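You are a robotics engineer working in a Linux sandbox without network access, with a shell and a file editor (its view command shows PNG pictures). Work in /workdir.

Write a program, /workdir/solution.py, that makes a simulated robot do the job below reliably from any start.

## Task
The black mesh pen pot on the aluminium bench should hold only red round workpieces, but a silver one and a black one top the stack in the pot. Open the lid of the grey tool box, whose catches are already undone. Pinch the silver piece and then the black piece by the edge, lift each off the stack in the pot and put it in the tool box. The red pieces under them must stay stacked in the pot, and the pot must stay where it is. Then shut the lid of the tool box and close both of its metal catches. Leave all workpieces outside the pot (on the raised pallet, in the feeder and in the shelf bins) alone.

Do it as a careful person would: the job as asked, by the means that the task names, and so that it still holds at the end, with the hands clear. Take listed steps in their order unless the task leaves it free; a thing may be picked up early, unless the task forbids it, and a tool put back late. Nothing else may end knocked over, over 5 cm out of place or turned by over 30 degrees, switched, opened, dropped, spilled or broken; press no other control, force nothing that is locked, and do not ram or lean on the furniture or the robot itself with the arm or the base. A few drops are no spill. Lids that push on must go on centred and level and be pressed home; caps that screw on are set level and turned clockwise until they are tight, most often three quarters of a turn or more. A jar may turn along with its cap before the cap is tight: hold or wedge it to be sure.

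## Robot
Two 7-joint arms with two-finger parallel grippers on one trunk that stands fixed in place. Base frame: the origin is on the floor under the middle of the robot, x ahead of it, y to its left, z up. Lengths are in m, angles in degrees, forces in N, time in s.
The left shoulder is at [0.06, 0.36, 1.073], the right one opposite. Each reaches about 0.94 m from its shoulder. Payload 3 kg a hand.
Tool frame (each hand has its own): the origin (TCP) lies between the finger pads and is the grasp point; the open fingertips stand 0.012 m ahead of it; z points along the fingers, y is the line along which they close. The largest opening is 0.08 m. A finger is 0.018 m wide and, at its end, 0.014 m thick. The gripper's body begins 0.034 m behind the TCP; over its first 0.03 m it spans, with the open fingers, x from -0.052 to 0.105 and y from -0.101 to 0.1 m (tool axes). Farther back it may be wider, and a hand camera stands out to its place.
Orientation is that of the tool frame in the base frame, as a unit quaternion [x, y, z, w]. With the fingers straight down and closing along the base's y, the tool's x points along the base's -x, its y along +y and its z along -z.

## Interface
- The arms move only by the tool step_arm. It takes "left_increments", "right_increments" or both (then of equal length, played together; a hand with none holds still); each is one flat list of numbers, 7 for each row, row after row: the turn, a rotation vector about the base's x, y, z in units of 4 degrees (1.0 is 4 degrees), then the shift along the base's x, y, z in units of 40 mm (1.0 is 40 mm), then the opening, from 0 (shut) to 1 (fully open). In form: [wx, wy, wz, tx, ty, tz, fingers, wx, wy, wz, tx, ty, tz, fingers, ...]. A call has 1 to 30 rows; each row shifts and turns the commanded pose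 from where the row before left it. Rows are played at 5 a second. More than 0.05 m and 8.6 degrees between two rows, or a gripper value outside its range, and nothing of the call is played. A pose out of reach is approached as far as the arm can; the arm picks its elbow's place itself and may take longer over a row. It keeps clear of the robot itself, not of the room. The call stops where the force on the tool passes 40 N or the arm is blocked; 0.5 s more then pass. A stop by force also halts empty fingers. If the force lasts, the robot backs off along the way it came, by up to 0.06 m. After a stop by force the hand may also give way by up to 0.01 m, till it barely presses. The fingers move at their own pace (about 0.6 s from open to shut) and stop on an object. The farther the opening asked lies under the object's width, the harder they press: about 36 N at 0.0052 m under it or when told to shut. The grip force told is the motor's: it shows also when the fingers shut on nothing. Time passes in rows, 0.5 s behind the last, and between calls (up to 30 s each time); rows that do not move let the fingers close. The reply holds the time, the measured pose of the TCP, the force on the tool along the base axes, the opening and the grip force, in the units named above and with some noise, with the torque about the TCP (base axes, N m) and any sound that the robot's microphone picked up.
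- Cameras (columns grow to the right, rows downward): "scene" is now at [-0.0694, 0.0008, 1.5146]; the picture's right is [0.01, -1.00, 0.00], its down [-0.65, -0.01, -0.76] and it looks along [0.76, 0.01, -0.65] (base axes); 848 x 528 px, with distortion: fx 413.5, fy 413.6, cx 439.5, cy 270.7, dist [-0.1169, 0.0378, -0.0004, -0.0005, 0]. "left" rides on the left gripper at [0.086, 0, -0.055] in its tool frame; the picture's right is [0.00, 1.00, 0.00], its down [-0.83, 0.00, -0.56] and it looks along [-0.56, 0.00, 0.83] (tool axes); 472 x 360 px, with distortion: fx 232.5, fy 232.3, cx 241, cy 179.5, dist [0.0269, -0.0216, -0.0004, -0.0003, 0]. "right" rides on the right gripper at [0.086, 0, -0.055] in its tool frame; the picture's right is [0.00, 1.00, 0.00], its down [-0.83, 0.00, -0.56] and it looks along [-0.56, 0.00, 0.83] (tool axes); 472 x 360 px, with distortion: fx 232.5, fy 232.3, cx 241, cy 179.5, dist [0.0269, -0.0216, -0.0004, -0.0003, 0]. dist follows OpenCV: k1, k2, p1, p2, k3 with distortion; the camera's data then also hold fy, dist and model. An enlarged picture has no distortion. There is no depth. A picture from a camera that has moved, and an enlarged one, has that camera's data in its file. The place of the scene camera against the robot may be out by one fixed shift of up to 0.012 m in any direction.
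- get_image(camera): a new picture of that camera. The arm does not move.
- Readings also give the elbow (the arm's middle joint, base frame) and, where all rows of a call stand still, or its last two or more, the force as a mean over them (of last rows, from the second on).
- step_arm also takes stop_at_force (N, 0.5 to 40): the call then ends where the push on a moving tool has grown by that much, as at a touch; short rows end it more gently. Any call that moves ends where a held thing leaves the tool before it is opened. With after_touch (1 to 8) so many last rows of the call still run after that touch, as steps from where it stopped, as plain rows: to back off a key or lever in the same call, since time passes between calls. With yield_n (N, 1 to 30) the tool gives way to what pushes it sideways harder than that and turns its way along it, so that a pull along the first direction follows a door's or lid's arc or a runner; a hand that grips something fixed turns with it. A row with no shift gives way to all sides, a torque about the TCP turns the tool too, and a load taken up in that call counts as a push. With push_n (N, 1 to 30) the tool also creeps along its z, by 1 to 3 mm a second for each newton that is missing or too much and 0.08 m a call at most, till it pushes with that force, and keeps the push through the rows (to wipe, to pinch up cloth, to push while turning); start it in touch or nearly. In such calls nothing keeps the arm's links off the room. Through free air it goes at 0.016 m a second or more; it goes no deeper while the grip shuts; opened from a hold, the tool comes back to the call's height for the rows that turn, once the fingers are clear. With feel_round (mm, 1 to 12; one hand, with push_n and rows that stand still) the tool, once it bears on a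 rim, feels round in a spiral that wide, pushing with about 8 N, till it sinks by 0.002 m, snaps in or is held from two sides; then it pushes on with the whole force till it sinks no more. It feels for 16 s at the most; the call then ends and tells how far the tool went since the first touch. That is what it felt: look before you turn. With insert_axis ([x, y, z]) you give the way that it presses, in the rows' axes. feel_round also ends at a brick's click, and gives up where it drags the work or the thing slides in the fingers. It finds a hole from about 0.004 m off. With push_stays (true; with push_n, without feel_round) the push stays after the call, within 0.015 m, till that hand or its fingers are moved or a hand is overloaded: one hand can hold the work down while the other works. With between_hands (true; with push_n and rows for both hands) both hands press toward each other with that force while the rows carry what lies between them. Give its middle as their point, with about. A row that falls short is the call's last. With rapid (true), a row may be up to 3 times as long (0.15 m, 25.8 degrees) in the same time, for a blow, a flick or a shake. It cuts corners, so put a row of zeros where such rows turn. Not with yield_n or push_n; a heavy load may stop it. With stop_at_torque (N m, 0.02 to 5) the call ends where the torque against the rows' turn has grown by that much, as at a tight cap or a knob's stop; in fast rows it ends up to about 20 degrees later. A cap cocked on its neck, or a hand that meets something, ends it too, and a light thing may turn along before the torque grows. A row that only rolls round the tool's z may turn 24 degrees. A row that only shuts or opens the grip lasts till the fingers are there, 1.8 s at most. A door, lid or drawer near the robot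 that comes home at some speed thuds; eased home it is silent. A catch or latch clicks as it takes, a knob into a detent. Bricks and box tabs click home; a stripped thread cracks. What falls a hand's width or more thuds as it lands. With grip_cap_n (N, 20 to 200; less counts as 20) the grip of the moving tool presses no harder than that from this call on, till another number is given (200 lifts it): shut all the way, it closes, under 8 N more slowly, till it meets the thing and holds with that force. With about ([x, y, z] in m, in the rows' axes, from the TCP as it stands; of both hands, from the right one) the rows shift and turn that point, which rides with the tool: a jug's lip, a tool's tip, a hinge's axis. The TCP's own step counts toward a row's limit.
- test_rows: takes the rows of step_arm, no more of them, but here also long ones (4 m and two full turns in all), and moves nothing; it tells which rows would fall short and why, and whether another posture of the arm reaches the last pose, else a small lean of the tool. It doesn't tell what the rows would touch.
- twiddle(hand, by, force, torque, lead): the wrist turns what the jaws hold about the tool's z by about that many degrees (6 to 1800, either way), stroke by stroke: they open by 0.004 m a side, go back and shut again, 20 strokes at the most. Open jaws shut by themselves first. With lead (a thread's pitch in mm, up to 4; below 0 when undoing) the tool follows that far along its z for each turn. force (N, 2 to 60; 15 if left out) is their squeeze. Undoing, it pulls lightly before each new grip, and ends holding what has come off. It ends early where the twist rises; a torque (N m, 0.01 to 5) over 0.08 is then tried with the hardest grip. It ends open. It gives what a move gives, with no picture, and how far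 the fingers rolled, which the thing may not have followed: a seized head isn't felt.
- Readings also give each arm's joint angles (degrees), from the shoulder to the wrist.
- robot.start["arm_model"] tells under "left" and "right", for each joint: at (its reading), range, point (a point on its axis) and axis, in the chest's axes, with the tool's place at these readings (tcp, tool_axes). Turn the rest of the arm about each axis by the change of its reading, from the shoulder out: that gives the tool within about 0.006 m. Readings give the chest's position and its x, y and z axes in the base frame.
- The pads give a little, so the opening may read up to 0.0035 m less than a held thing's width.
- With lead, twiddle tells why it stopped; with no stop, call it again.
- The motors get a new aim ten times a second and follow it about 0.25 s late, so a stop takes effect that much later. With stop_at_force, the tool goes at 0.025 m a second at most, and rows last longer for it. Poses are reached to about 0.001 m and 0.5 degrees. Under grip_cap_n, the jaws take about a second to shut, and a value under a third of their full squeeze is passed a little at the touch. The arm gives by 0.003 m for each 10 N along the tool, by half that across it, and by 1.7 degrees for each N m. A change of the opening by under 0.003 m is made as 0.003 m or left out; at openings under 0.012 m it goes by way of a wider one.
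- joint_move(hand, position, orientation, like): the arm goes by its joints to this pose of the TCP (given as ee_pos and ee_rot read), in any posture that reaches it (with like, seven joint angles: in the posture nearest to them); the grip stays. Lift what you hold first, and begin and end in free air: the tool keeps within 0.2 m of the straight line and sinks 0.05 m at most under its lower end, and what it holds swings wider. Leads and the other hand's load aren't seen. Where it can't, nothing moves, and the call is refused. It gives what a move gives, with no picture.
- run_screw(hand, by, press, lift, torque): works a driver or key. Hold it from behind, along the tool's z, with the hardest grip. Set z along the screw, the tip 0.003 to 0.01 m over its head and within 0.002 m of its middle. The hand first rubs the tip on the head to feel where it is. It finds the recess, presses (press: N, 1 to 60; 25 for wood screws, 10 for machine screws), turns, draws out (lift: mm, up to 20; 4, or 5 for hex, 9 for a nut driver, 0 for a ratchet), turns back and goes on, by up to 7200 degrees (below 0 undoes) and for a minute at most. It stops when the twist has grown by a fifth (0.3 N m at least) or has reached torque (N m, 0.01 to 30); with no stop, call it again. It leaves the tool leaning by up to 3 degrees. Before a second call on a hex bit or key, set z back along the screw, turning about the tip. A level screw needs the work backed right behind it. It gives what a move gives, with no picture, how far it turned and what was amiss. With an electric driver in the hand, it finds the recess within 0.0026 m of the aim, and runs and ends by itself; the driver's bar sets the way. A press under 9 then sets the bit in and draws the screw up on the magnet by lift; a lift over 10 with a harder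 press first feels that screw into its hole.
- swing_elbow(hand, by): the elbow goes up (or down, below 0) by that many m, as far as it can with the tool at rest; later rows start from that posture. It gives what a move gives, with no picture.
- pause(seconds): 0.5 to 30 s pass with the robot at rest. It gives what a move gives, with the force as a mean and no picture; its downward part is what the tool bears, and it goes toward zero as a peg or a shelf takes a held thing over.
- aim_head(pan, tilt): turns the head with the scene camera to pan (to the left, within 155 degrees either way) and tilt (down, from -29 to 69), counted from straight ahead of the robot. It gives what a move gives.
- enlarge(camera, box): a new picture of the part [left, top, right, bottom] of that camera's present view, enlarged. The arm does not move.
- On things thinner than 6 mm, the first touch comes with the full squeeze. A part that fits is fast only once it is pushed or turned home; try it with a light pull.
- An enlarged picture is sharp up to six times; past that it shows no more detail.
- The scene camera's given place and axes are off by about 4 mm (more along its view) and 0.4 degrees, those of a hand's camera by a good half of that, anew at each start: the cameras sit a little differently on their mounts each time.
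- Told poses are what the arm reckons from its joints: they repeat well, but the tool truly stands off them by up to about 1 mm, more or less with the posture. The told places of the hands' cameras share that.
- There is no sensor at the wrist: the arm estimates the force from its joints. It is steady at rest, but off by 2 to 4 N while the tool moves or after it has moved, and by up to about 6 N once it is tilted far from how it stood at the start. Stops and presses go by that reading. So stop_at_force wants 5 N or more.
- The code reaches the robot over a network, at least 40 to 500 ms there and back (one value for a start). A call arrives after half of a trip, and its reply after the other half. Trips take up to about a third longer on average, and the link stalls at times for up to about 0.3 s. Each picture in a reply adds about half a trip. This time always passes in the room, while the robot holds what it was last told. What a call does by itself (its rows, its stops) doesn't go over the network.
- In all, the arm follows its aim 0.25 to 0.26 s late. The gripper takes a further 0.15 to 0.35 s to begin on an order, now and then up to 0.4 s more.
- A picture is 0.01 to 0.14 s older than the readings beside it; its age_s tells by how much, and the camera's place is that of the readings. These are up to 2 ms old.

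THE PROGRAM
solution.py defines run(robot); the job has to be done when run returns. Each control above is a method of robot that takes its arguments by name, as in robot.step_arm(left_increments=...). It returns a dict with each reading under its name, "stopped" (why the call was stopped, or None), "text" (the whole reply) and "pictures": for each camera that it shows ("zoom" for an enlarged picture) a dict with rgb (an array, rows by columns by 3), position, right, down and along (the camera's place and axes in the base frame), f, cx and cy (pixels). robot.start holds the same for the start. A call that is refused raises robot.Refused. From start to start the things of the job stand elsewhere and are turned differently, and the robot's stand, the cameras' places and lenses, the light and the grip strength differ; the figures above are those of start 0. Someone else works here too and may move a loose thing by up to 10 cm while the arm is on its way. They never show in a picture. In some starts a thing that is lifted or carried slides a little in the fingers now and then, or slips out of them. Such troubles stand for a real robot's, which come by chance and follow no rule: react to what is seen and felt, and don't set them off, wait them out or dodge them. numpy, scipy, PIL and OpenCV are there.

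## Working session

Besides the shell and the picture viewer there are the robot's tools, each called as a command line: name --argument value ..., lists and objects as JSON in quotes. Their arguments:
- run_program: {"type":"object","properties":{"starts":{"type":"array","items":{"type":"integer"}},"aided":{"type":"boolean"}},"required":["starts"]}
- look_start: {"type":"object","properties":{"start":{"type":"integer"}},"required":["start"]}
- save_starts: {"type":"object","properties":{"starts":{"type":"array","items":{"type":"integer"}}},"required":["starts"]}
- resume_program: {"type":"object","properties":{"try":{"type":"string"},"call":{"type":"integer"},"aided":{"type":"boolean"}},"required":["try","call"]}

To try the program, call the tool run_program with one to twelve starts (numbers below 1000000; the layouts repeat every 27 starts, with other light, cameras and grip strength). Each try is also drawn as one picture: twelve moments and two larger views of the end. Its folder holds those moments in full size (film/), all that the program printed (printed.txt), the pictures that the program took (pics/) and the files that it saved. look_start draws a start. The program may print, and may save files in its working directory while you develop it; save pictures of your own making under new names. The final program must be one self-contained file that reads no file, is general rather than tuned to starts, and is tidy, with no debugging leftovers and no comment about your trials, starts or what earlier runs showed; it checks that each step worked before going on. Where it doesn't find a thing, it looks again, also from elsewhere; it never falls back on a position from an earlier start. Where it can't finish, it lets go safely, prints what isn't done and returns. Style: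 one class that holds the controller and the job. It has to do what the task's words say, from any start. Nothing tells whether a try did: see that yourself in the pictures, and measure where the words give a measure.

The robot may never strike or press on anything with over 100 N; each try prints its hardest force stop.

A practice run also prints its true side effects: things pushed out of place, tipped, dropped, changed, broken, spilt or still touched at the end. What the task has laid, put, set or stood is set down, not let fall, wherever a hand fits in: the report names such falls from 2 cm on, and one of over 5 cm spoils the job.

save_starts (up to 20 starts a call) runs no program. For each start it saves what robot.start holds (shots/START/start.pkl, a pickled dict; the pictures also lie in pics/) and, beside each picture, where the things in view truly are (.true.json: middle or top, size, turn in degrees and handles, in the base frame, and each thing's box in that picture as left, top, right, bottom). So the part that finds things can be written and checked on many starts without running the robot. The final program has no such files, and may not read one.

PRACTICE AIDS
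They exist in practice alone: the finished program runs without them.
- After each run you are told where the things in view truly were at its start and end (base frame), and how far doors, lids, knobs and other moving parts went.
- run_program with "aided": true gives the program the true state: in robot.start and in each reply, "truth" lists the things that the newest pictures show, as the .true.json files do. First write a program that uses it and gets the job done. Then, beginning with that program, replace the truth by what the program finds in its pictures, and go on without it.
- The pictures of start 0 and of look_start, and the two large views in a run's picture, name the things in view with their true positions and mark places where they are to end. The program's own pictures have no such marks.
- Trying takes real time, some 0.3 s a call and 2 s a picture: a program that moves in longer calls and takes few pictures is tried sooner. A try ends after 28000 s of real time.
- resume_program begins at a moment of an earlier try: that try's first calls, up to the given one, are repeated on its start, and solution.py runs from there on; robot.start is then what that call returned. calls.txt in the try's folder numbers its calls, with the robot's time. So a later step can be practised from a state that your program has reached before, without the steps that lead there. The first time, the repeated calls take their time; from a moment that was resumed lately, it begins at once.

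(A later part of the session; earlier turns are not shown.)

View /workdir/runs/030_start3057/film.png

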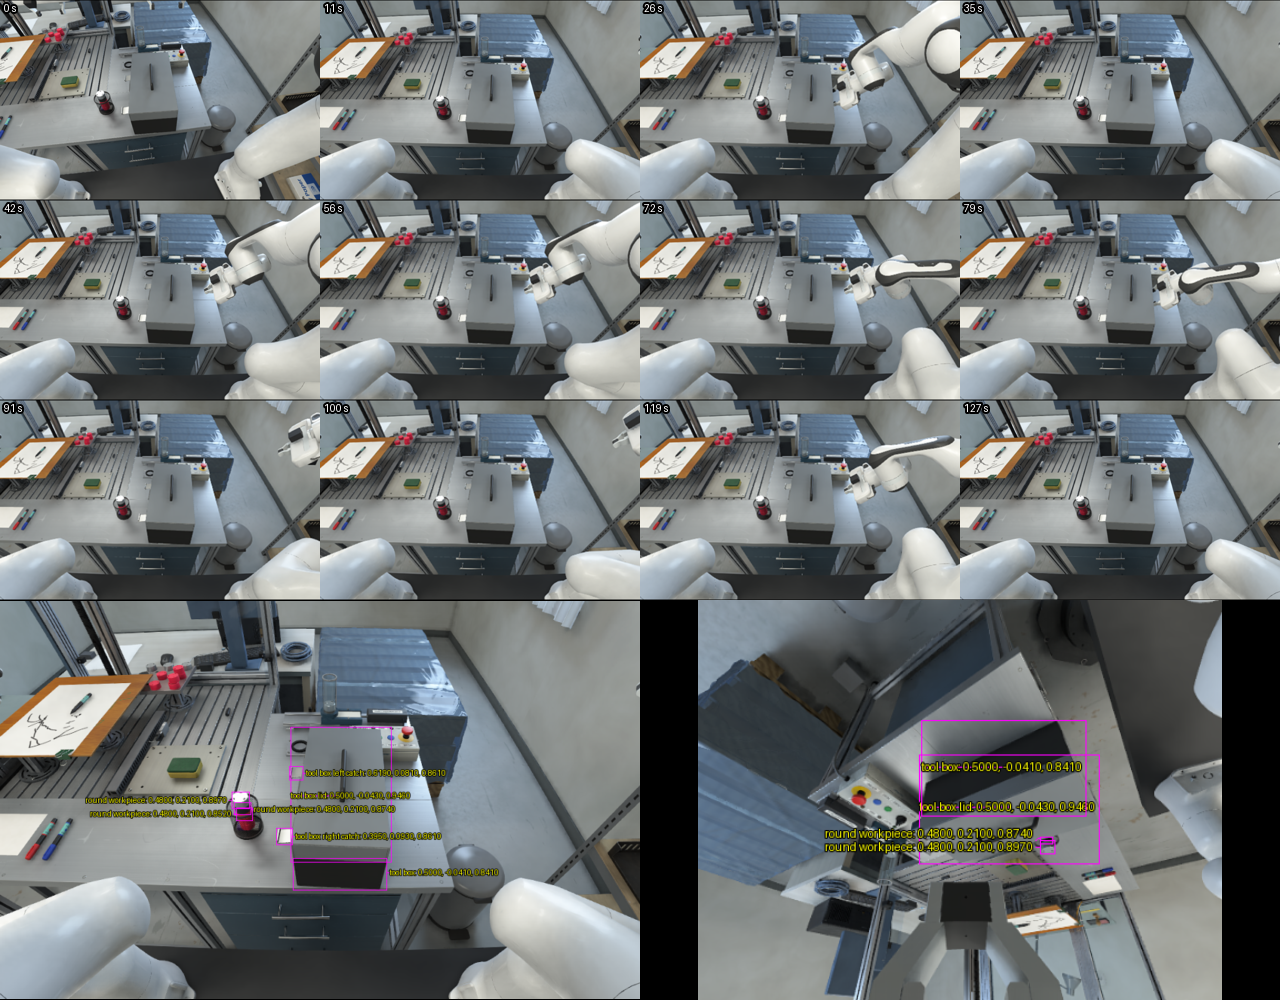

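View /workdir/runs/030_start3057/pics/009_scene.png

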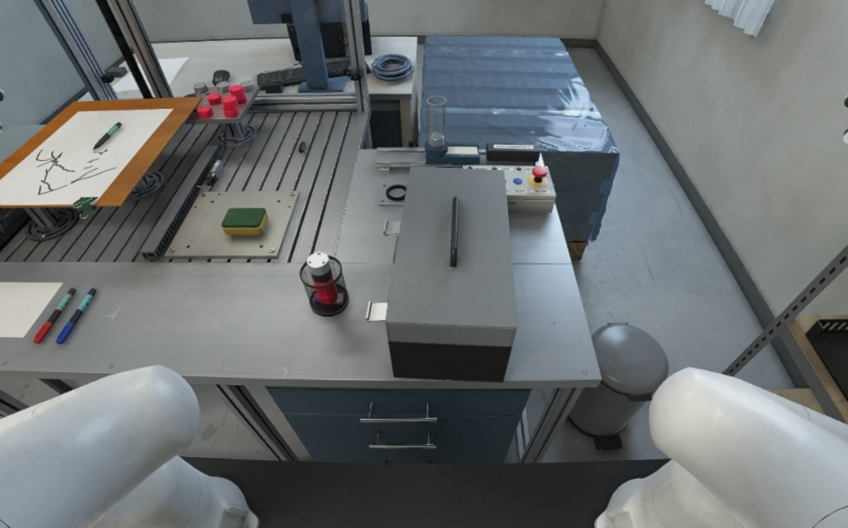

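```bash
cd /workdir; cat src/40_arm* src/50_routes* src/60_move*
```

```text
    # ------------------------------------------------------------------ the arms' geometry

    def read_arm(self, hand):
        model = self.reading['arm_model'][hand]
        chest, origin = np.array(self.reading['chest axes']), np.array(self.reading['chest position'])
        low, high = np.array(model['range'], float).T
        low[3] = max(low[3], ELBOW_STRETCHED)
        return Record(at=np.array(model['at']), low=low, high=high, side=1 if hand == 'left' else -1,
                      points=np.array(model['point']) @ chest + origin, axes=unit(np.array(model['axis']) @ chest),
                      tcp=np.array(model['tcp']) @ chest + origin,
                      tool=Rotation.from_matrix((np.array(model['tool_axes']) @ chest).T).as_matrix())

    def pose(self, hand):
        return np.array(self.reading[hand + '_ee_pos']), Rotation.from_quat(self.reading[hand + '_ee_rot']).as_matrix()

    def joints(self, hand):
        return np.array(self.reading[hand + '_joint angles'], float)

    def chain(self, hand, joints):
        """TCP, tool axes, and the point and axis of each joint; broadcasts over postures."""
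        arm = self.arms[hand]
        rotation, shift = np.broadcast_to(np.eye(3), joints.shape[:-1] + (3, 3)), 0
        points, axes = [], []
        for j in range(7):
            points.append(rotation @ arm.points[j] + shift)
            axes.append(rotation @ arm.axes[j])
            rotation = rotation @ turn(arm.axes[j], joints[..., j] - arm.at[j])
            shift = points[-1] - rotation @ arm.points[j]
        return rotation @ arm.tcp + shift, rotation @ arm.tool, np.stack(points, -2), np.stack(axes, -2)

    def reach(self, hand, joints, point, axes, steps, relax=False):
        """Postures that reach tool poses with the least joint motion, and by how much they miss.

        With `relax`, spare freedom is used to get away from the ends of the joints."""
        arm = self.arms[hand]
        for step in range(steps + 1):
            tcp, tool, points, joint_axes = self.chain(hand, joints)
            error = np.concatenate([point - tcp, 0.3 * turn_between(tool, axes)], -1)
            if step == steps:
                return joints, length(error)
            rates = np.concatenate([np.cross(joint_axes, tcp[..., None, :] - points), 0.3 * joint_axes], -1)
            jacobian = np.swapaxes(rates, -1, -2)
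            drift = np.zeros_like(joints)
            if relax and step < steps - 4:
                drift = 0.008 * (np.maximum(arm.low + 35 - joints, 0) - np.maximum(joints - arm.high + 35, 0))
            wanted = (error - apply(jacobian, drift))[..., None]
            change = np.degrees(drift + (rates @ np.linalg.solve(jacobian @ rates + 2e-4 * np.eye(6), wanted))[..., 0])
            change *= 20 / np.maximum(np.abs(change).max(-1, keepdims=True), 20)
            joints = np.clip(joints + change, arm.low, arm.high)

    def postures(self, hand, points, axes):
        """Several elbow-up postures for each tool pose, in a new first dimension."""
        arm = self.arms[hand]
        wrist = points - 0.2 * axes[..., 2] - arm.points[1]
        bearing = np.degrees(np.arctan2(wrist[..., 1], wrist[..., 0])) * np.sign(arm.axes[0, 2])
        seeds = np.array([(0, 0, 0, 110, 0, 70, 0), (45, 25, -45, 110, 0, 70, 0), (-45, 25, 45, 110, 0, 70, 0),
                          (70, -25, -70, 110, 0, 70, 0), (-70, -25, 70, 110, 0, 70, 0)], float)
        joints = seeds[:, None] + bearing[:, None] * np.eye(7)[0]
        tool = self.chain(hand, joints)[1]
        upright = Rotation.from_rotvec(np.cross(tool[..., 2], axes[..., 2]).reshape(-1, 3)).as_matrix()
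        tool = upright.reshape(tool.shape) @ tool
        roll = np.arctan2((tool[..., 1] * axes[..., 0]).sum(-1), (tool[..., 0] * axes[..., 0]).sum(-1))
        roll = np.degrees(roll) * np.sign(arm.axes[6] @ arm.tool[:, 2])
        middle = (arm.low[6] + arm.high[6]) / 2
        joints[..., 6] = (roll - middle + 180) % 360 - 180 + middle
        return self.reach(hand, np.clip(joints, arm.low, arm.high), points, axes, 22, relax=True)

    def rest_posture(self, hand):
        """Out of the way at its own side, with the hand's camera on the bench in front."""
        side = self.arms[hand].side
        axes = turn(EZ, -55 * side) @ turn(EY, -15) @ DOWN
        return self.postures(hand, (REST_POINT * [1, side, 1])[None], axes[None])[0][0, 0]

    @staticmethod
    def finger_balls(point, axes, opening):
        shape = np.array([(0, side * (opening / 2 + y), z, 0.0105) for side in (-1, 1)
                          for y, z in ((0.006, 0.003), (0.012, -0.012), (0.017, -0.027))])
        return place_balls(shape, point, axes)

    def arm_balls(self, hand, points, axes):
        """The links from the base to the wrist as balls (x, y, z, radius)."""
        shoulder, upper, elbow, wrist = (points[..., j, :] for j in (1, 2, 3, 4))
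        forearm = axes[..., 4, :] * np.sign((axes[..., 4, :] * (wrist - elbow)).sum(-1))[..., None]
        plate = -self.arms[hand].side * axes[..., 5, :]
        balls = [(shoulder - 0.25 * EZ, 0.09), (shoulder - 0.13 * EZ, 0.075),
                 ((shoulder + upper) / 2, 0.07), (upper, 0.065)]
        balls += [(points[..., j, :] + side * 0.055 * axes[..., j, :], 0.07) for j in (1, 3) for side in (-1, 1)]
        balls += [(wrist - back * forearm + out * plate, radius) for back, out, radius in
                  ((0.36, 0, 0.066), (0.29, 0, 0.066), (0.22, 0.015, 0.066), (0.16, 0.065, 0.042), (0.11, 0.08, 0.038),
                   (0.06, 0.085, 0.04), (0, 0.075, 0.06), (0, 0.03, 0.058), (0, -0.005, 0.056))]
        return np.stack([np.concatenate([centre, np.full(centre.shape[:-1] + (1,), radius)], -1)
                         for centre, radius in balls], -2)

    def own_balls(self, hand, camera=None):
        """An arm as it stands; for its own camera, only the fingers."""
        point, axes = self.pose(hand)
        balls = [self.finger_balls(point, axes, self.reading[hand + '_width'])]
        if camera != hand:
            balls.append(place_balls(HAND_BALLS, point, axes))
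            balls.append(self.arm_balls(hand, *self.chain(hand, self.joints(hand))[2:]))
        return np.vstack(balls)

    def piece_balls(self):
        """The stack and any piece in a hand as balls."""
        heights = np.linspace(STACK_FOOT, self.stack_top() - 0.85 * PIECE_RADIUS, 15 * self.pot_found)
        balls = [np.c_[self.locate('pot', np.outer(heights, EZ)), np.full(len(heights), 0.97 * PIECE_RADIUS)]]
        return np.vstack(balls + [place_balls(np.append(self.held[hand].middle, 0.023)[None], *self.pose(hand))
                                  for hand in HANDS if self.held[hand]])

    def pot_balls(self):
        return np.c_[self.locate('pot', np.outer((0.02, 0.05, 0.08, 0.11), EZ)), np.full(4, POT_RADIUS + 0.008)]

    def stack_top(self):
        return STACK_FOOT + self.stacked * PIECE_HEIGHT

    def gap(self, balls, lid=None, ignore=()):
        """Least distance from a set of balls to the things of the job and the bench."""
        centres = balls[..., :3]
        nearest = np.full(centres.shape[:-1], 1.0) if 'bench' in ignore else centres[..., 2] - self.state[BENCH]
        solids = self.solids() if self.box_found and 'box' not in ignore else {}
        if self.panel_found:
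            solids['panel'] = PANEL_BLOCKS
        for part, blocks in solids.items():
            axes, origin = self.frame(part, angle=lid if part == 'lid' else None)
            local = (centres - origin[..., None, :]) @ axes
            for low, high in blocks:
                x, y, z = (np.maximum(np.maximum(low[k] - local[..., k], local[..., k] - high[k]), 0) for k in range(3))
                nearest = np.minimum(nearest, np.sqrt(x * x + y * y + z * z))
        columns = [(place, PIECE_RADIUS + 0.008, 2 * PIECE_HEIGHT) for place in self.stowed.values()]
        if self.pot_found and 'pot' not in ignore:
            columns += [(self.state[POT], POT_RADIUS, POT_HEIGHT), (self.state[POT], PIECE_RADIUS, self.stack_top())]
        for foot, radius, height in columns:
            nearest = np.minimum(nearest, np.hypot(np.maximum(length(centres[..., :2] - foot[:2]) - radius, 0),
                                                   np.maximum(centres[..., 2] - self.state[BENCH] - height, 0)))
        return (nearest - balls[..., 3]).min(-1)

    def robot_gap(self, hand, balls, other_joints=None):
        """Least distance from a set of balls to the other arm and the head's mast."""
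        other = HANDS[hand == 'left']
        tcp, tool, points, axes = self.chain(other, self.rest[other] if other_joints is None else other_joints)
        others = np.vstack([self.arm_balls(other, points, axes), place_balls(HAND_HULL, tcp, tool), MAST_BALLS])
        nearest = 1.0
        for ball in others:
            nearest = np.minimum(nearest, length(balls[..., :3] - ball[:3]) - ball[3])
        return (nearest - balls[..., 3]).min(-1)

    def lowness(self, balls):
        """How far a set of balls dips towards whatever else stands on the bench round the box."""
        axes, origin = self.frame('body')
        local = (balls[..., :3] - origin) @ axes
        away = length(np.maximum(np.abs(local[..., :2]) - [HALF_U, HALF_V], 0)) + balls[..., 3]
        return np.maximum(np.minimum(away - 0.04, CLUTTER_HEIGHT) - local[..., 2] + balls[..., 3], 0).max(-1)

    # ------------------------------------------------------------------ planning

    def joint_paths(self, hand, points, axes):
        """Joint angles along routes, how near they come to the joints' ends, and which route each path is of."""
        arm, middle = self.arms[hand], points.shape[1] // 2
        joints, miss = self.postures(hand, points[:, middle], axes[:, middle])
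        seeds, routes = np.nonzero(miss < 0.002)
        paths = np.repeat(joints[seeds, routes][:, None], points.shape[1], 1)
        miss = np.zeros(paths.shape[:2])
        for k in [*range(middle - 1, -1, -1), *range(middle + 1, points.shape[1])] if len(routes) else ():
            neighbour = paths[:, k + np.sign(middle - k)]
            paths[:, k], miss[:, k] = self.reach(hand, neighbour, points[routes, k], axes[routes, k], 3)
        margins = np.minimum(paths - arm.low, arm.high - paths).min((1, 2))
        good = (miss.max(1) < 0.001) & (margins > 3)
        return paths[good], margins[good], routes[good]

    def choose(self, route, choices, hands=HANDS):
        """Rank the ways `route(*choice)` of doing a step, each with an arm and its posture."""
        ways = [route(*choice) for choice in choices]
        lid, touches = ways[0].lid, ways[0].touches
        points, axes = np.array([way.points for way in ways]), np.array([way.axes for way in ways])
        hand_balls = place_balls(HAND_BALLS, points, axes)
        finger_balls = np.array([self.finger_balls(way.points, way.axes, way.opening) for way in ways])
        gaps = np.minimum(self.gap(hand_balls, lid), self.gap(finger_balls, lid, touches)).min(1)
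        costs = np.array([way.cost for way in ways]) + 4 * shortfall(gaps, 0.022) + 25 * self.lowness(hand_balls).max(1)
        free, plans = np.flatnonzero((gaps > 0.003) & np.isfinite(costs)), []
        for hand in hands if len(free) else ():
            paths, margins, routes = self.joint_paths(hand, points[free], axes[free])
            if not len(paths):
                continue
            tcp, tool, joint_points, joint_axes = self.chain(hand, paths)
            links = self.arm_balls(hand, joint_points, joint_axes)[..., 2:, :]
            hull = np.concatenate([links, place_balls(HAND_HULL, tcp, tool)], -2)
            link_gaps, own_gaps = self.gap(links, lid).min(1), self.robot_gap(hand, hull[:, ::2]).min(1)
            total = (costs[free[routes]] + 3 * shortfall(margins, 22) + 4 * shortfall(link_gaps, 0.06)
                     + 4 * shortfall(own_gaps, 0.08) + 25 * self.lowness(links[..., 2:, :]).max(1)
                     + 0.002 * np.abs(np.diff(paths, axis=1)).sum((1, 2)))
            for failed in self.failed_plans:
                total += 3 * (failed.hand == hand) * shortfall(np.abs(paths[:, 0] - failed.path[0]).max(1), 50)
            plans += [Record(hand=hand, choice=choices[free[routes[i]]], path=paths[i], cost=total[i])
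                      for i in np.flatnonzero((link_gaps > 0.012) & (own_gaps > 0.02))]
        return sorted(plans, key=lambda plan: self.effort(plan, self.joints(plan.hand)))

    @staticmethod
    def effort(plan, joints):
        """The cost of a plan together with the way to its start from a posture."""
        return plan.cost + 0.003 * np.abs(plan.path[0] - joints).sum()

    def posture_gap(self, hand, joints):
        """Least distance of the whole arm from everything, in each of the postures."""
        tcp, tool, points, axes = self.chain(hand, joints)
        links = self.arm_balls(hand, points, axes)[..., 2:, :]
        balls = [links, place_balls(HAND_BALLS, tcp, tool), self.finger_balls(tcp, tool, self.opening[hand])]
        if self.held[hand]:
            balls.append(place_balls(np.append(self.held[hand].middle, 0.024)[None], tcp, tool))
        hull = np.concatenate([links, place_balls(HAND_HULL, tcp, tool)], -2)
        return np.minimum(self.gap(np.concatenate(balls, -2)),
                          self.robot_gap(hand, hull, self.joints(HANDS[hand == 'left'])))

    def find_path(self, hand, goal):
        """Postures that lead from where the arm is to a goal posture, through free air."""
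        start = self.joints(hand)
        ends = np.array([start, goal])
        end_gaps = self.posture_gap(hand, ends)
        nodes = [start, goal, self.rest[hand]]
        seeds = np.array([start, (start + goal) / 2, goal])
        tcp, tool = self.chain(hand, seeds)[:2]
        inward = unit((self.arms[hand].points[1] - tcp) * [1, 1, 0])
        for up, back in ((0.05, 0), (0.12, 0), (0.2, 0.03), (0.3, 0.08), (0.06, 0.1), (0.15, 0.15), (0.4, 0.2)):
            target = tcp + back * inward
            target[:, 2] = np.minimum(target[:, 2] + up, np.maximum(target[:, 2], REST_POINT[2]))
            nodes += list(self.reach(hand, seeds, target, tool, 8)[0])
        nodes = np.array(nodes)
        nodes = nodes[(np.arange(len(nodes)) < 2) | (self.posture_gap(hand, nodes) > 0.01)]
        places = self.chain(hand, nodes)[0]
        costs = 0.15 + length(places[:, None] - places) + 0.003 * length(nodes[:, None] - nodes)
        checked = set()
        while True:
            totals, before = dijkstra(costs, indices=0, return_predecessors=True)
            if totals[1] > 500:
                raise self.Trouble('no free path for the arm')
            path = [1]
            while path[0] != 0:
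                path.insert(0, before[path[0]])
            legs = set(zip(path, path[1:])) - checked
            if not legs:
                return nodes[path]
            for a, b in legs:
                between = np.linspace(nodes[a], nodes[b], 8 + int(np.abs(nodes[a] - nodes[b]).max() / 2))
                from_ends = length(self.chain(hand, between)[0][:, None] - places[:2])
                wanted = np.minimum((end_gaps - 0.002 + 0.25 * from_ends).min(1), 0.05)
                gaps = self.posture_gap(hand, between)
                lack = (wanted - gaps).max()
                costs[a, b] += 1000 if gaps.min() < min(0.008, end_gaps.min() - 0.002) else 100 * max(lack, 0)
                checked.add((a, b))

    # ------------------------------------------------------------------ routes of the tool

    def box_route(self, points, axes, opening, touches, cost, lid=None):
        """A route given in the box's frame, in the base frame; the fingers may come near what it `touches`."""
        points = self.locate('body', np.array(points))
        axes = np.broadcast_to(self.frame('body')[0] @ axes, (len(points), 3, 3))
        return Record(points=points, axes=axes, opening=opening, touches=touches, cost=cost, lid=lid)

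    def lid_route(self, end, roll, lean_shut, lean_open, standoff):
        """Pinch the lid's tab by its ends and swing it to an angle; the tab turns between the pads."""
        angles = np.append(np.linspace(self.state[LID], end + np.sign(self.state[LID] - end) * 3, 11), end)
        leans = lean_shut + (lean_open - lean_shut) * angles / LID_OPEN
        swing, axes = turn(EY, angles), turn(EY, -leans) @ DOWN
        points = HINGE + apply(swing, TAB - HINGE) - apply(axes, (-0.006, 0, 0.009))
        tips = points[:, None] + apply(axes[:, None], np.linspace(FINGERTIP * [-1, 0, 1], FINGERTIP * [1, 0, 1], 10))
        tips = (tips - HINGE) @ swing + HINGE
        too_deep = np.where(tips[..., 2] > LID_FOOT, tips[..., 0] + HALF_U + 0.002, 0).max(1)
        points -= np.maximum(too_deep, 0)[:, None] * swing[..., 0]
        points = [points[0] - standoff * axes[0, :, 2], *points, points[-1] - 0.035 * axes[-1, :, 2]]
        keep = [0, *range(len(angles)), -1]
        cost = ((lean_shut - 38) / 25) ** 2 + (max(lean_open + 15, 0) / 25) ** 2
        cost += 0.3 * (roll != 0) + 15 * (0.07 - standoff)
        return self.box_route(points, axes[keep] @ turn(EZ, roll), FULL_WIDTH, ('box',), cost, angles[keep])

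    def catch_route(self, catch, roll, lean, side_lean, finger):
        """Bring a finger (0: both, shut) under a catch's lip and tip the catch up till it snaps over."""
        axes = turn(EX, side_lean) @ turn(EY, -lean) @ DOWN @ turn(EZ, roll)
        corners = FINGERTIP * np.array([(-1, -1, 1), (-1, 1, 1), (1, -1, 1), (1, 1, 1)])
        if finger:
            corners[:, 1] = (corners[:, 1] + finger * (FULL_WIDTH + FINGERTIP[1])) / 2
        corners = apply(axes, corners)
        facing = unit(np.cross(axes[:, 2], EY))
        leading = np.exp((corners @ facing - (corners @ facing).max()) / 0.0007)
        contact = leading @ corners / leading.sum() - 0.010 * axes[:, 2]
        swing = turn(-EY, np.linspace(CATCH_OPEN, 2, 8))
        points = apply(swing, (-CATCH_LIP, 0, CATCH_LENGTH - 0.001)) - contact
        too_deep = ((points[:, None] + corners) @ swing)[..., 0].max(1) + CATCH_FACE
        points -= np.maximum(too_deep, 0)[:, None] * swing[..., 0]
        under = points[0] - 0.011 * unit(facing * np.sign(facing[2]))
        points = [under - 0.085 * axes[:, 2], under - 0.04 * axes[:, 2], under, *points,
                  points[-1] - 0.025 * EX - 0.035 * axes[:, 2]]
        cost = ((lean - 38) / 13) ** 2 + (side_lean / 35) ** 2 + 0.4 * abs(np.sin(np.radians(roll))) + 0.8 * abs(finger)
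        if finger * axes[0, 1] < -0.01:
            cost = np.inf
        return self.box_route(points + self.catch_pivot(catch), axes, abs(finger) * FULL_WIDTH, ('box',), cost)

    def pick_route(self, yaw, lean):
        """Come down on the piece till the fingertips are past its middle, or on the pot's rim."""
        axes = turn(EZ, yaw) @ turn(EY, -lean) @ DOWN
        middle, axis = self.state[PIECE[:3]], unit(self.state[PIECE[3:]])
        in_pot = self.on_pot(middle)
        rest = self.state[BENCH] + (POT_HEIGHT if in_pot else WALL)
        pad = (np.clip(lean / 24, -1, 1) * 0.007, 0, FINGERTIP[2])
        lowest = (axes @ (FINGERTIP * [np.sign(lean), 0, 1]))[2]
        grip = np.append((middle - axes @ pad)[:2], max(middle[2] - 0.008, rest) - lowest)
        points = [grip - back * axes[:, 2] for back in (0.07, 0.03, 0)]
        points += [grip - back * axes[:, 2] + 0.004 * EZ for back in (0, 0.025, 0.07)]
        skew = np.degrees(np.arcsin(min(abs(axes[:, 1] @ axis), 1)))
        width = 2 * PIECE_RADIUS if skew < 45 else PIECE_HEIGHT
        spare = 0.008 if skew > 45 or abs(axis[2]) > 0.9 else 0
        return Record(points=np.array(points), axes=np.array([axes] * len(points)), opening=width + FINGER_PLAY,
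                      touches=('pot', 'bench') if in_pot else ('bench',), lid=None,
                      cost=(lean / 14) ** 2 + (min(skew, 93 - skew) / 6) ** 2,
                      hold=Record(middle=(middle - grip) @ axes, axis=axis @ axes, width=width),
                      early=max(middle[2] + spare - grip[2] - lowest, 0.004),
                      on_rim=in_pot and rest > middle[2] - 0.008)

    def stow_route(self, hold, u, v, yaw, lean, side_lean):
        """Set a piece on the box's floor; `hold` gives its middle and axis in the tool frame."""
        axes = turn(EZ, yaw) @ turn(EY, -lean) @ turn(EX, side_lean) @ DOWN
        tilt = np.arccos(min(abs((axes @ hold.axis)[2]), 1))
        middle = np.array([u, v, WALL + PIECE_HEIGHT / 2 * np.cos(tilt) + PIECE_RADIUS * np.sin(tilt)])
        point = middle - axes @ hold.middle
        point[2] = max(point[2], WALL + np.abs(axes[2]) @ (FINGERTIP + hold.width / 2 * EY))
        points = [point + height * unit(EZ - axes[:, 2]) for height in (0.15, 0.10, 0.06)] + [point + 0.025 * EZ, point]
        cost = (np.degrees(min(tilt, np.pi / 2 - tilt)) / 12) ** 2
        if any(length(self.locate('body', middle)[:2] - place) < 3 * PIECE_RADIUS for place in self.stowed.values()):
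            cost = np.inf
        return self.box_route(points, axes, max(hold.width, PIECE_HEIGHT) + FINGER_PLAY, ('box', 'bench'), cost)

    def view_route(self, target, distance, away_from, yaw, lean):
        """Hold a hand's camera on a point, at a slant and with nothing in between."""
        axes = turn(EZ, yaw) @ turn(EY, -lean) @ DOWN
        sight = axes @ LENS_AXIS
        eye = target - distance * sight
        slant = np.degrees(np.arccos(min(-sight[2], 1)))
        cost = ((slant - 22) / 15) ** 2 + 8 * shortfall(length(unit(away_from - target) + sight), 0.9)
        beside_pot = self.pot_found and length(target[:2] - self.state[POT]) > POT_RADIUS
        view = Record(eye=eye, robot=self.pot_balls() if beside_pot else MAST_BALLS)
        return Record(points=(eye - axes @ LENS)[None], axes=axes[None], opening=FULL_WIDTH, touches=(), lid=None,
                      cost=cost if self.unhidden(view, target[None], False)[0] else np.inf)

    def lid_plans(self, end):
        leans_shut, leans_open = (22, 28, 34, 41, 50), (-50, -35, -20, -5, 8, 18)
        choices = itertools.product([end], (0, 180), leans_shut, leans_open, (0.07, 0.04))
        return self.choose(self.lid_route, list(choices))

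    def catch_plans(self, catch):
        rolls = (0, 180, 90, -90, 35, -35, 145, -145)
        choices = itertools.product([catch], rolls, (28, 34, 41, 50), range(-48, 49, 16), (0, -1, 1))
        return self.choose(self.catch_route, list(choices))

    def view_plans(self, target, distance, away_from):
        choices = itertools.product([target], [distance], [away_from], range(0, 360, 20), range(-40, 21, 10))
        return self.choose(self.view_route, list(choices), [hand for hand in HANDS if not self.held[hand]])

    def stow_plans(self, hand, hold):
        us, vs = (-0.055, -0.04, -0.025, -0.01, 0.01, 0.025, 0.04), (-0.075, -0.03, 0.03, 0.075)
        choices = itertools.product([hold], us, vs, (0, 180), range(-24, 25, 8), (0, -14, 14))
        return self.choose(self.stow_route, list(choices), [hand])

    def pick_plans(self):
        """Ways to pick the piece up, ranked together with the best way to stow it afterwards."""
        axis = self.state[PIECE[3:]]
        yaws = np.degrees(np.arctan2(axis[1], axis[0])) + np.arange(0, 360, 10)
        ranked, stows = [], {}
        for plan in self.choose(self.pick_route, list(itertools.product(yaws, range(-56, 57, 8)))):
            if ranked and plan.cost > ranked[0].cost - 1:
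                continue
            hold = self.pick_route(*plan.choice).hold
            kind = (plan.hand, *np.rint(8 * hold.axis))
            if kind not in stows:
                stows[kind] = self.stow_plans(plan.hand, hold)
            if stows[kind]:
                plan.cost += min(self.effort(stow, plan.path[-1]) for stow in stows[kind])
                ranked = sorted(ranked + [plan], key=lambda known: self.effort(known, self.joints(known.hand)))
        return ranked

    # ------------------------------------------------------------------ motion

    def command(self, control, **arguments):
        """Call a control of the robot that gives readings; tell whether it ran to its end."""
        try:
            self.reading = getattr(self.robot, control)(**arguments)
        except self.robot.Refused as refusal:
            raise self.Trouble(f'{control} was refused: {refusal}') from None
        self.clicked |= 'click' in self.reading['text']
        return not self.reading['stopped']

    def follow(self, hand, points, axes, speed=0.1, **options):
        """Lead the tool through poses at a speed (m/s); tell whether it went without a stop."""
        point, tool = self.pose(hand)
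        rows = []
        for next_point, next_tool in zip(points, axes):
            shift, spin = next_point - point, np.degrees(turn_between(tool, next_tool))
            count = int(max(length(shift) / (speed * ROW_TIME), length(spin) / ROW_TURN)) + 1
            rows += [[*spin / count / ROW_TURN, *shift / count / ROW_SHIFT, self.opening[hand] / FULL_WIDTH]] * count
            point, tool = next_point, next_tool
        arrived = all(self.command('step_arm', **{hand + '_increments': chunk.ravel().tolist()}, **options)
                      for chunk in np.array_split(np.array(rows), (len(rows) - 1) // MOST_ROWS + 1))
        self.check_hold(hand)
        return arrived

    def move(self, hand, points, axes, speed=0.1, **options):
        """Lead the tool through poses and make sure that it arrives."""
        if not self.follow(hand, points, axes, speed, **options):
            raise self.Trouble(f'the {hand} hand was stopped: {self.reading["stopped"]}')
        point, tool = self.pose(hand)
        if length(points[-1] - point) > 0.007 or length(turn_between(tool, axes[-1])) > np.radians(4):
            raise self.Trouble(f'the {hand} hand fell short of its aim')

    def settle(self, hand, point, axes):
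        """Take out what is left of the error in the tool's place."""
        for _ in range(2):
            if length(point - self.pose(hand)[0]) > 0.0007:
                self.move(hand, [point], [axes])

    def grip(self, hand, opening, **options):
        """Move the fingers, and give the width that they then have."""
        self.opening[hand] = opening
        self.command('step_arm', **{hand + '_increments': [0.0] * 6 + [opening / FULL_WIDTH]}, **options)
        return self.reading[hand + '_width']

    def swing(self, hand, goal, splits=2):
        """Move the joints evenly to a posture nearby; in shorter steps or by rows, if that is refused."""
        point, axes = self.chain(hand, goal)[:2]
        try:
            arrived = self.command('joint_move', hand=hand, position=point.tolist(), like=goal.tolist(),
                                   orientation=Rotation.from_matrix(axes).as_quat().tolist())
        except self.Trouble:
            between = np.linspace(self.joints(hand), goal, 4)[1:]
            if splits:
                for joints in between:
                    self.swing(hand, joints, splits - 1)
            else:
                self.move(hand, *self.chain(hand, between)[:2])
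        else:
            self.check_hold(hand)
            if not arrived:
                raise self.Trouble(f'the {hand} arm was stopped: {self.reading["stopped"]}')

    def travel(self, hand, goal):
        """Bring an arm to a posture through free air."""
        path = self.find_path(hand, goal)
        for start, end in zip(path, path[1:]):
            count = int(np.abs((end - start) * [1, 1, 1, 1, 1, 1, 0.5]).max() / 35) + 1
            for joints in np.linspace(start, end, count + 1)[1:]:
                self.way_out[hand] = self.pose(hand)
                self.swing(hand, joints)
        self.way_out[hand] = None

    def park(self, hand):
        if np.abs(self.joints(hand) - self.rest[hand]).max() > 3:
            self.travel(hand, self.rest[hand])

    def check_hold(self, hand):
        """Make sure that the piece is still between the fingers."""
        hold, slipped = self.held[hand], 'left the tool' in str(self.reading['stopped'])
        if hold and (slipped or abs(self.reading[hand + '_width'] - hold.width) > 0.004):
            hold.width = self.grip(hand, 0)
            if hold.width < EMPTY_WIDTH:
                self.held[hand], self.way_out[hand], self.fell_at = None, None, self.pose(hand)[0]
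                raise self.Trouble('the piece slipped from the fingers')

    def back_off(self):
        """Let go of all but a held piece, and take the hands back the way they came."""
        for hand in HANDS:
            if self.way_out[hand] is not None:
                if not self.held[hand] and self.reading[hand + '_width'] > self.opening[hand] + 0.003:
                    self.grip(hand, min(self.reading[hand + '_width'] + FINGER_PLAY, FULL_WIDTH))
                point, axes = self.way_out[hand]
                self.way_out[hand] = None
                self.follow(hand, [point], [axes], speed=0.06)
```

```bash
cd /workdir; cat survdev.py; echo ------; cat evalbox.py; echo ------; cat replay.py; echo -----; cat dev_tail.py; cat build.sh; ls shots | wc -l; cat runs/030_start3057/pics/009_scene.json
```

```text
from plandev import *
for s in map(int,sys.argv[1:] or range(27)):
    d=pickle.load(open(f'shots/{s}/start.pkl','rb')); j=Job(Record(start=d)); tb,tp=truth(s); t=time.time()
    shots=[j.read_picture(c,d['pictures'][c]) for c in CAMERA]
    for sh in shots[1:]: j.calibrate(sh)
    fb=j.find_box(shots); a=j.agreement(shots,j.box_marks); f=j.agreement(shots,j.front_marks); t1=time.time()-t
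    fp=j.find_pot(shots); b=j.agreement(shots,j.pot_marks)
    print(s,'%.1f %.1f'%(t1,time.time()-t),fb,np.round([*((j.state[:2]-tb[:2])*1e3),(j.state[2]-tb[2]+180)%360-180],1),'%.2f front %d/%d'%(a[0]/a[1],*f),fp,np.round((j.state[POT]-tp)*1e3,1),'%d/%d'%b,'bench %.1f'%((j.state[BENCH]-.78)*1e3),flush=True)
------
from replay import *
def things(l):
    T=l['truth']; T=T['things'] if isinstance(T,dict) else T
    return T or []
def true_box(T):
    lid=T['tool box lid']; a=np.array(lid['axis'],float); piv=np.array(lid['pivot']); yaw=np.degrees(np.arctan2(-a[0],a[1]))
    if 'tool box' in T: yaw=(yaw+(T['tool box']['yaw']-yaw+45)%90-45+yaw)/2
    u=turn(EZ,yaw)[:2,0]; c=piv[:2]-0.104*u
    if 'tool box' in T: c=(c+np.array(T['tool box']['centre'][:2])+0.002*u)/2
    return np.array([*c,yaw])
def overlay(j,shot,pic,marks,scale=2):
    im=cv2.resize(pic['rgb'][...,::-1].copy(),None,fx=scale,fy=scale,interpolation=cv2.INTER_CUBIC)
    e=j.find_edges(shot,marks,4)
    if e is not None:
        ok=e.contrast*np.exp(-(e.offset/(1.2+0.001*e.scale))**2)
        for p,o in zip(e.pixels,ok): cv2.circle(im,tuple(np.int32((p+0.5)*scale-0.5)),2,(0,255,0) if o>0.5 else (0,0,255),-1)
    return im
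def berr(j,tb):
    e=np.append(j.state[:2]-tb[:2],0)@turn(EZ,tb[2]); return np.round([e[0]*1e3,e[1]*1e3,(j.state[2]-tb[2]+180)%360-180],1)
if __name__=='__main__':
    from mont import mont
    ims=[];lab=[]
    for run in sys.argv[1:]:
        D=load(run); T={}; out=[]
        for l in D['looks']:
            T.update({t['name']:t for t in things(l)})
            if l['tag']!='box': continue
            j=job_at(D,l); j.state[BENCH]=0.78; j.loosen([BENCH],0.001); tb=true_box(T); shot=j.read_picture(l['camera'],l['picture'])
            sh=j.fit([shot],j.box_marks,0.008); e=berr(j,tb)
            out.append('%d:%.2f%s'%(l['n'],sh,e.tolist()))
            if sh<0.52 or abs(e[:2]).max()>3.5: ims.append(overlay(j,shot,l['picture'],j.box_marks(shot),1.5)); lab.append('%s #%d %.2f'%(run,l['n'],sh))
        print(run,' '.join(out))
    print(len(ims)); mont(ims[:6],'v/a.png',3,1.0,lab)
------
from plandev import *
from mont import mont
def log(*a): print(*a)
def load(run):
    return pickle.load(open(f'runs/{run}/looks.pkl','rb'))
def job_at(D,l):
    j=Job(Record(start=D['start'])); j.reading=l['reading']
    for k,v in pickle.loads(pickle.dumps(l['attrs'])).items(): setattr(j,k,v)
    return j
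def shot_of(D,l):
    return job_at(D,l).read_picture(l['camera'],l['picture'])
def things(l):
    T=l['truth']; T=T['things'] if isinstance(T,dict) else T
    return T or []
def pieces(l): return [t for t in things(l) if t['name']=='round workpiece']
def overlay(j,shot,pic,marks,scale=2):
    im=cv2.resize(pic['rgb'][...,::-1].copy(),None,fx=scale,fy=scale,interpolation=cv2.INTER_CUBIC)
    e=j.find_edges(shot,marks,4)
    if e is not None:
        ok=e.contrast*np.exp(-(e.offset/(1.2+0.001*e.scale))**2)
        for p,o in zip(e.pixels,ok): cv2.circle(im,tuple(np.int32((p+0.5)*scale-0.5)),1,(0,255,0) if o>0.5 else (0,0,255),-1)
    return im
def crop(im,p,r):
    im=cv2.copyMakeBorder(im,r,r,r,r,cv2.BORDER_CONSTANT); x,y=np.int32(np.clip(p,0,[im.shape[1]-2*r,im.shape[0]-2*r])); return im[y:y+2*r,x:x+2*r].copy()
-----


import pickle, time, traceback
LOG = open('log.txt', 'w'); say = print
def print(*a): say(*a, file=LOG, flush=True)
def log(*a): say(*a, file=LOG, flush=True)
def print(*a): say(*a); log('>>>', *a)
HOOK = {}


class Tap:
    """Development only: records every call and reply."""
    def __init__(s, robot):
        s.r, s.start, s.Refused, s.truth, s.n, s.pieces = robot, robot.start, robot.Refused, {}, 0, []
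        s.note(robot.start)
    def note(s, reply):
        T = reply.get('truth')
        if T is not None:
            T = T['things'] if isinstance(T, dict) else T
            s.pieces = [t for t in T if t['name'] == 'round workpiece']
            s.truth.update({t['name']: t for t in T})
    def __getattr__(s, name):
        def call(**k):
            s.n += 1
            try:
                reply = getattr(s.r, name)(**k)
            except s.Refused as e:
                log('   REFUSED', s.n, name, str(e)[:100]); raise
            s.note(reply); s.last = reply
            odd = [l for l in reply['text'].split('\n') if l and not l.startswith(('time_s', 'left_', 'right_', 'chest', 'head pan', 'left joints', 'right joints'))] if name in ('step_arm', 'joint_move', 'pause') else []
            if odd: log('   #%d %s t=%.1f' % (s.n, name, reply['time_s']), ' / '.join(odd)[:130])
            return reply
        return call


class Dev(Job):
    def true_box(s):
        T = s.robot.truth
        if 'tool box lid' not in T: return None
        lid = T['tool box lid']; a = np.array(lid['axis'], float); piv = np.array(lid['pivot'])
        yaw = np.degrees(np.arctan2(-a[0], a[1]))
        if 'tool box' in T:
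            yaw = (yaw + (T['tool box']['yaw'] - yaw + 45) % 90 - 45 + yaw) / 2
        u = turn(EZ, yaw)[:2, 0]; c = piv[:2] - 0.104 * u
        if 'tool box' in T: c = (c + np.array(T['tool box']['centre'][:2]) + 0.002 * u) / 2
        return np.array([*c, yaw])
    def best_guess(s, places, guesses, spread, judge, needed):
        ratings = []
        def noted():
            ratings.append(judge()); return ratings[-1]
        ok = super().best_guess(places, guesses, spread, noted, needed)
        T = s.robot.truth; kind = {0: 'box', POT[0]: 'pot', PIECE[0]: 'piece'}.get(places[0], 'catch')
        line = '%s #%d t=%.0f %s %s' % (kind, s.robot.n, s.reading['time_s'], 'ok' if ok else 'FAIL', np.round(sorted(ratings)[::-1][:3], 2).tolist())
        if kind == 'box':
            tb = s.true_box() if s.aided else None
            if tb is None: line += ' %s lid %.0f' % (np.round(s.state[BOX], 3), s.state[LID])
            else:
                e = np.append(s.state[BOX[:2]] - tb[:2], 0) @ turn(EZ, tb[2])
                line += ' err %s %.1f lid %.0f/%s catches %s' % (np.round(e[:2] * 1e3, 1), (s.state[2] - tb[2] + 180) % 360 - 180, s.state[LID], T['tool box lid'].get('now'), [T.get('tool box %s catch' % h, {}).get('now') for h in HANDS])
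        elif kind in ('pot', 'piece'):
            p = s.state[PIECE[:3]] if kind == 'piece' else s.stack_piece()[:3]
            line += ' at %s' % np.round(p, 3)
            if kind == 'piece': line += ' tilt %.0f' % np.degrees(np.arccos(abs(unit(s.state[PIECE[3:]])[2])))
            if s.robot.pieces:
                t = min(s.robot.pieces, key=lambda t: length(p - t['centre'])); line += ' err %s true tilt %s' % (np.round((p - t['centre']) * 1e3, 1), t.get('tilt'))
        else: line += ' %s' % s.state[places]
        log(line); return ok
    def watch_hold(s, hand, shot):
        before = s.held[hand].middle; r = super().watch_hold(hand, shot)
        log('  HOLD', np.round(s.held[hand].middle * 1e3, 1), 'slid %.1f' % (1e3 * (s.held[hand].middle - before)[2])); return r
    def inspect(s, shots, place, *a, **k):
        log(' inspect', np.round(place, 3), a[0], len(shots)); return super().inspect(shots, place, *a, **k)
    def look(s, *cameras):
        shots = []
        for c in cameras:
            r = s.robot.get_image(camera=c)
            caller = [f.name for f in traceback.extract_stack()[-4:-1]]
            s.looks.append(dict(camera=c, n=s.robot.n, tag=caller, picture=r['pictures'][c], truth=r.get('truth'),
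                                attrs=pickle.loads(pickle.dumps({k: getattr(s, k) for k in ('state', 'spread', 'stacked', 'held', 'stowed', 'box_found', 'pot_found', 'panel_found', 'fell_at', 'opening')})),
                                reading={k: v for k, v in s.reading.items() if k not in ('pictures', 'truth', 'text')}))
            shots.append(s.read_picture(c, r['pictures'][c]))
        return shots
    def approach(s, find_plans, route, *a):
        def noted():
            plans = find_plans()
            if plans:
                p = plans[0]; log('PLAN', route.__name__, p.hand, 'cost %.1f' % p.cost, [round(float(c), 3) for c in p.choice if np.isscalar(c)], np.round(p.info).astype(int).tolist() if hasattr(p, 'info') else '')
            return plans
        return super().approach(noted, route, *a)
    def grip(s, hand, opening, **k):
        w = super().grip(hand, opening, **k)
        if opening == 0: log('  grip #%d' % s.robot.n, w, s.reading[hand + '_grasp_force'], 'at', s.reading[hand + '_ee_pos'])
        return w
    def follow(s, hand, points, axes, *a, **k):
        r = super().follow(hand, points, axes, *a, **k); p, R = s.pose(hand)
        e, t = (p - points[-1]) * 1e3, np.degrees(turn_between(axes[-1], R))
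        if length(e) > 1.5 or length(t) > 1: log('   follow #%d' % s.robot.n, traceback.extract_stack()[-2].name, traceback.extract_stack()[-3].name, 'off', np.round(e, 1), np.round(t, 1), 'F', s.reading[hand + '_force'], 'z %.4f' % p[2])
        return r
    def travel(s, hand, goal):
        super().travel(hand, goal); d = np.abs(s.joints(hand) - goal).max()
        if d > 3: log('  travel posture off by %.1f' % d, np.round(s.joints(hand) - goal))


def run(robot):
    job = Dev(Tap(robot)); job.looks = []; job.aided = 'truth' in robot.start
    start = dict(robot.start)
    try:
        job.work()
    except BaseException:
        print(traceback.format_exc()[-700:])
    log('END t=%.0f calls %d cpu %.0f' % (job.reading['time_s'], job.robot.n, time.process_time()))
    pickle.dump(dict(start=start, looks=job.looks), open('looks.pkl', 'wb'))
#!/bin/bash
# build.sh [dev|final] [extra tail]
cd /workdir; cat src/[0-9]*.py > solution.py
[ "$1" = dev ] && cat dev_tail.py $2 >> solution.py
python3 -c "import ast;ast.parse(open('/workdir/solution.py').read())" && wc -l solution.py
27
{"position": [-0.0764, -0.0002, 1.5029], "right": [-0.0019, -1.0, 0.0], "down": [-0.7441, 0.0014, -0.6681], "along": [0.6681, -0.0013, -0.7441], "f": 437.0, "cx": 439.5, "cy": 270.7, "fy": 437.0, "dist": [-0.1169, 0.0378, -0.0004, -0.0005, 0], "model": "radial", "age_s": 0.096}
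```

```bash
cd /workdir; export OMP_NUM_THREADS=1; cat plandev.py | head -30; ls runs | awk -F_ '{print $1}' | uniq -c | tr '\n' ' '; echo; ls runs/025_start100 runs/025_start100/pics 2>/dev/null | head -30; ls -d runs/*/looks.pkl | wc -l; cat runs/030_start3057/pics/010_left.json
```

```text
import pickle,json,time,sys,glob
src=''.join(open(f).read() for f in sorted(glob.glob('src/[0-9]*.py')))
def log(*a): print(*a)
exec(src)
def truth(s):
    th={}
    for c in ['scene','left','right']:
        for t in json.load(open(f'shots/{s}/pics/000_{c}.true.json'))['things']: th[t['name']]=t
    a=np.array(th['tool box lid']['pivot'])-th['tool box lid']['handles'][0]; yaw=np.degrees(np.arctan2(a[1],a[0]))
    return np.array([*th['tool box lid']['centre'][:2],yaw]),np.array(th['round workpiece']['centre'][:2])
def setq(j,h,q):
    j.reading[h+'_joint angles']=q; p,R=j.chain(h,q)[:2]; j.reading[h+'_ee_pos']=p; j.reading[h+'_ee_rot']=Rotation.from_matrix(R).as_quat()
def trial(s,box=None,pot=None,quiet=False):
    d=pickle.load(open(f'shots/{s}/start.pkl','rb')); j=Job(Record(start=d)); tb,tp=truth(s)
    j.state[BOX]=tb if box is None else box; j.state[POT]=tp if pot is None else pot; j.box_found=j.pot_found=True
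    a=-45 if s in(3,20) else 0; j.state[PANEL]=[*(tp+(turn(EZ,a)@[0.338,-0.382,0])[:2]),a]; j.panel_found=True
    for h in HANDS: setq(j,h,j.rest[h])
    out=[];t=time.time();worst=[0]
    def go(name,plans,route,skip):
        if not plans: out.append(name+' NONE'); worst[0]=99; return None
        p=plans[0]; o=HANDS[p.hand=='left']; n=0
        try:
            if abs(j.joints(o)-j.rest[o]).max()>1: j.find_path(o,j.rest[o]); setq(j,o,j.rest[o])
            n=len(j.find_path(p.hand,p.path[0]))-1
        except Job.Trouble: n='NOPATH'; worst[0]=99
        setq(j,p.hand,p.path[-1]); worst[0]=max(worst[0],p.cost)
        out.append(f"{name} {p.hand[0].upper()} {p.cost:.1f} ({','.join('%g'%round(c,3 if abs(c)<1 else 0) for c in p.choice[skip:])}) {n}"); return p
    go('open',j.lid_plans(104),j.lid_route,1); j.state[LID]=105
    for name in 'sb':
        j.state[PIECE]=j.stack_piece()
      1 003       1 004       1 005       1 006       1 007       1 008       1 009       6 010       1 011       8 012       1 013       1 014       4 015       2 016       3 017       3 018      12 019       2 020       6 021       6 022       4 023       1 024      12 025      12 026       4 027       1 028       2 029      12 030 
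89
{"position": [0.2748, 0.539, 1.3294], "right": [0.8207, 0.5714, -0.0009], "down": [0.3738, -0.5356, 0.7572], "along": [0.4322, -0.6217, -0.6532], "f": 232.5, "cx": 241.0, "cy": 179.5, "fy": 232.3, "dist": [0.0269, -0.0216, -0.0004, -0.0003, 0], "model": "radial", "age_s": 0.081}
```

save_starts --starts '[3057]'

```text
shots/3057: start.pkl, pics/000_scene.true.json, pics/000_right.true.json, pics/000_left.true.json
```

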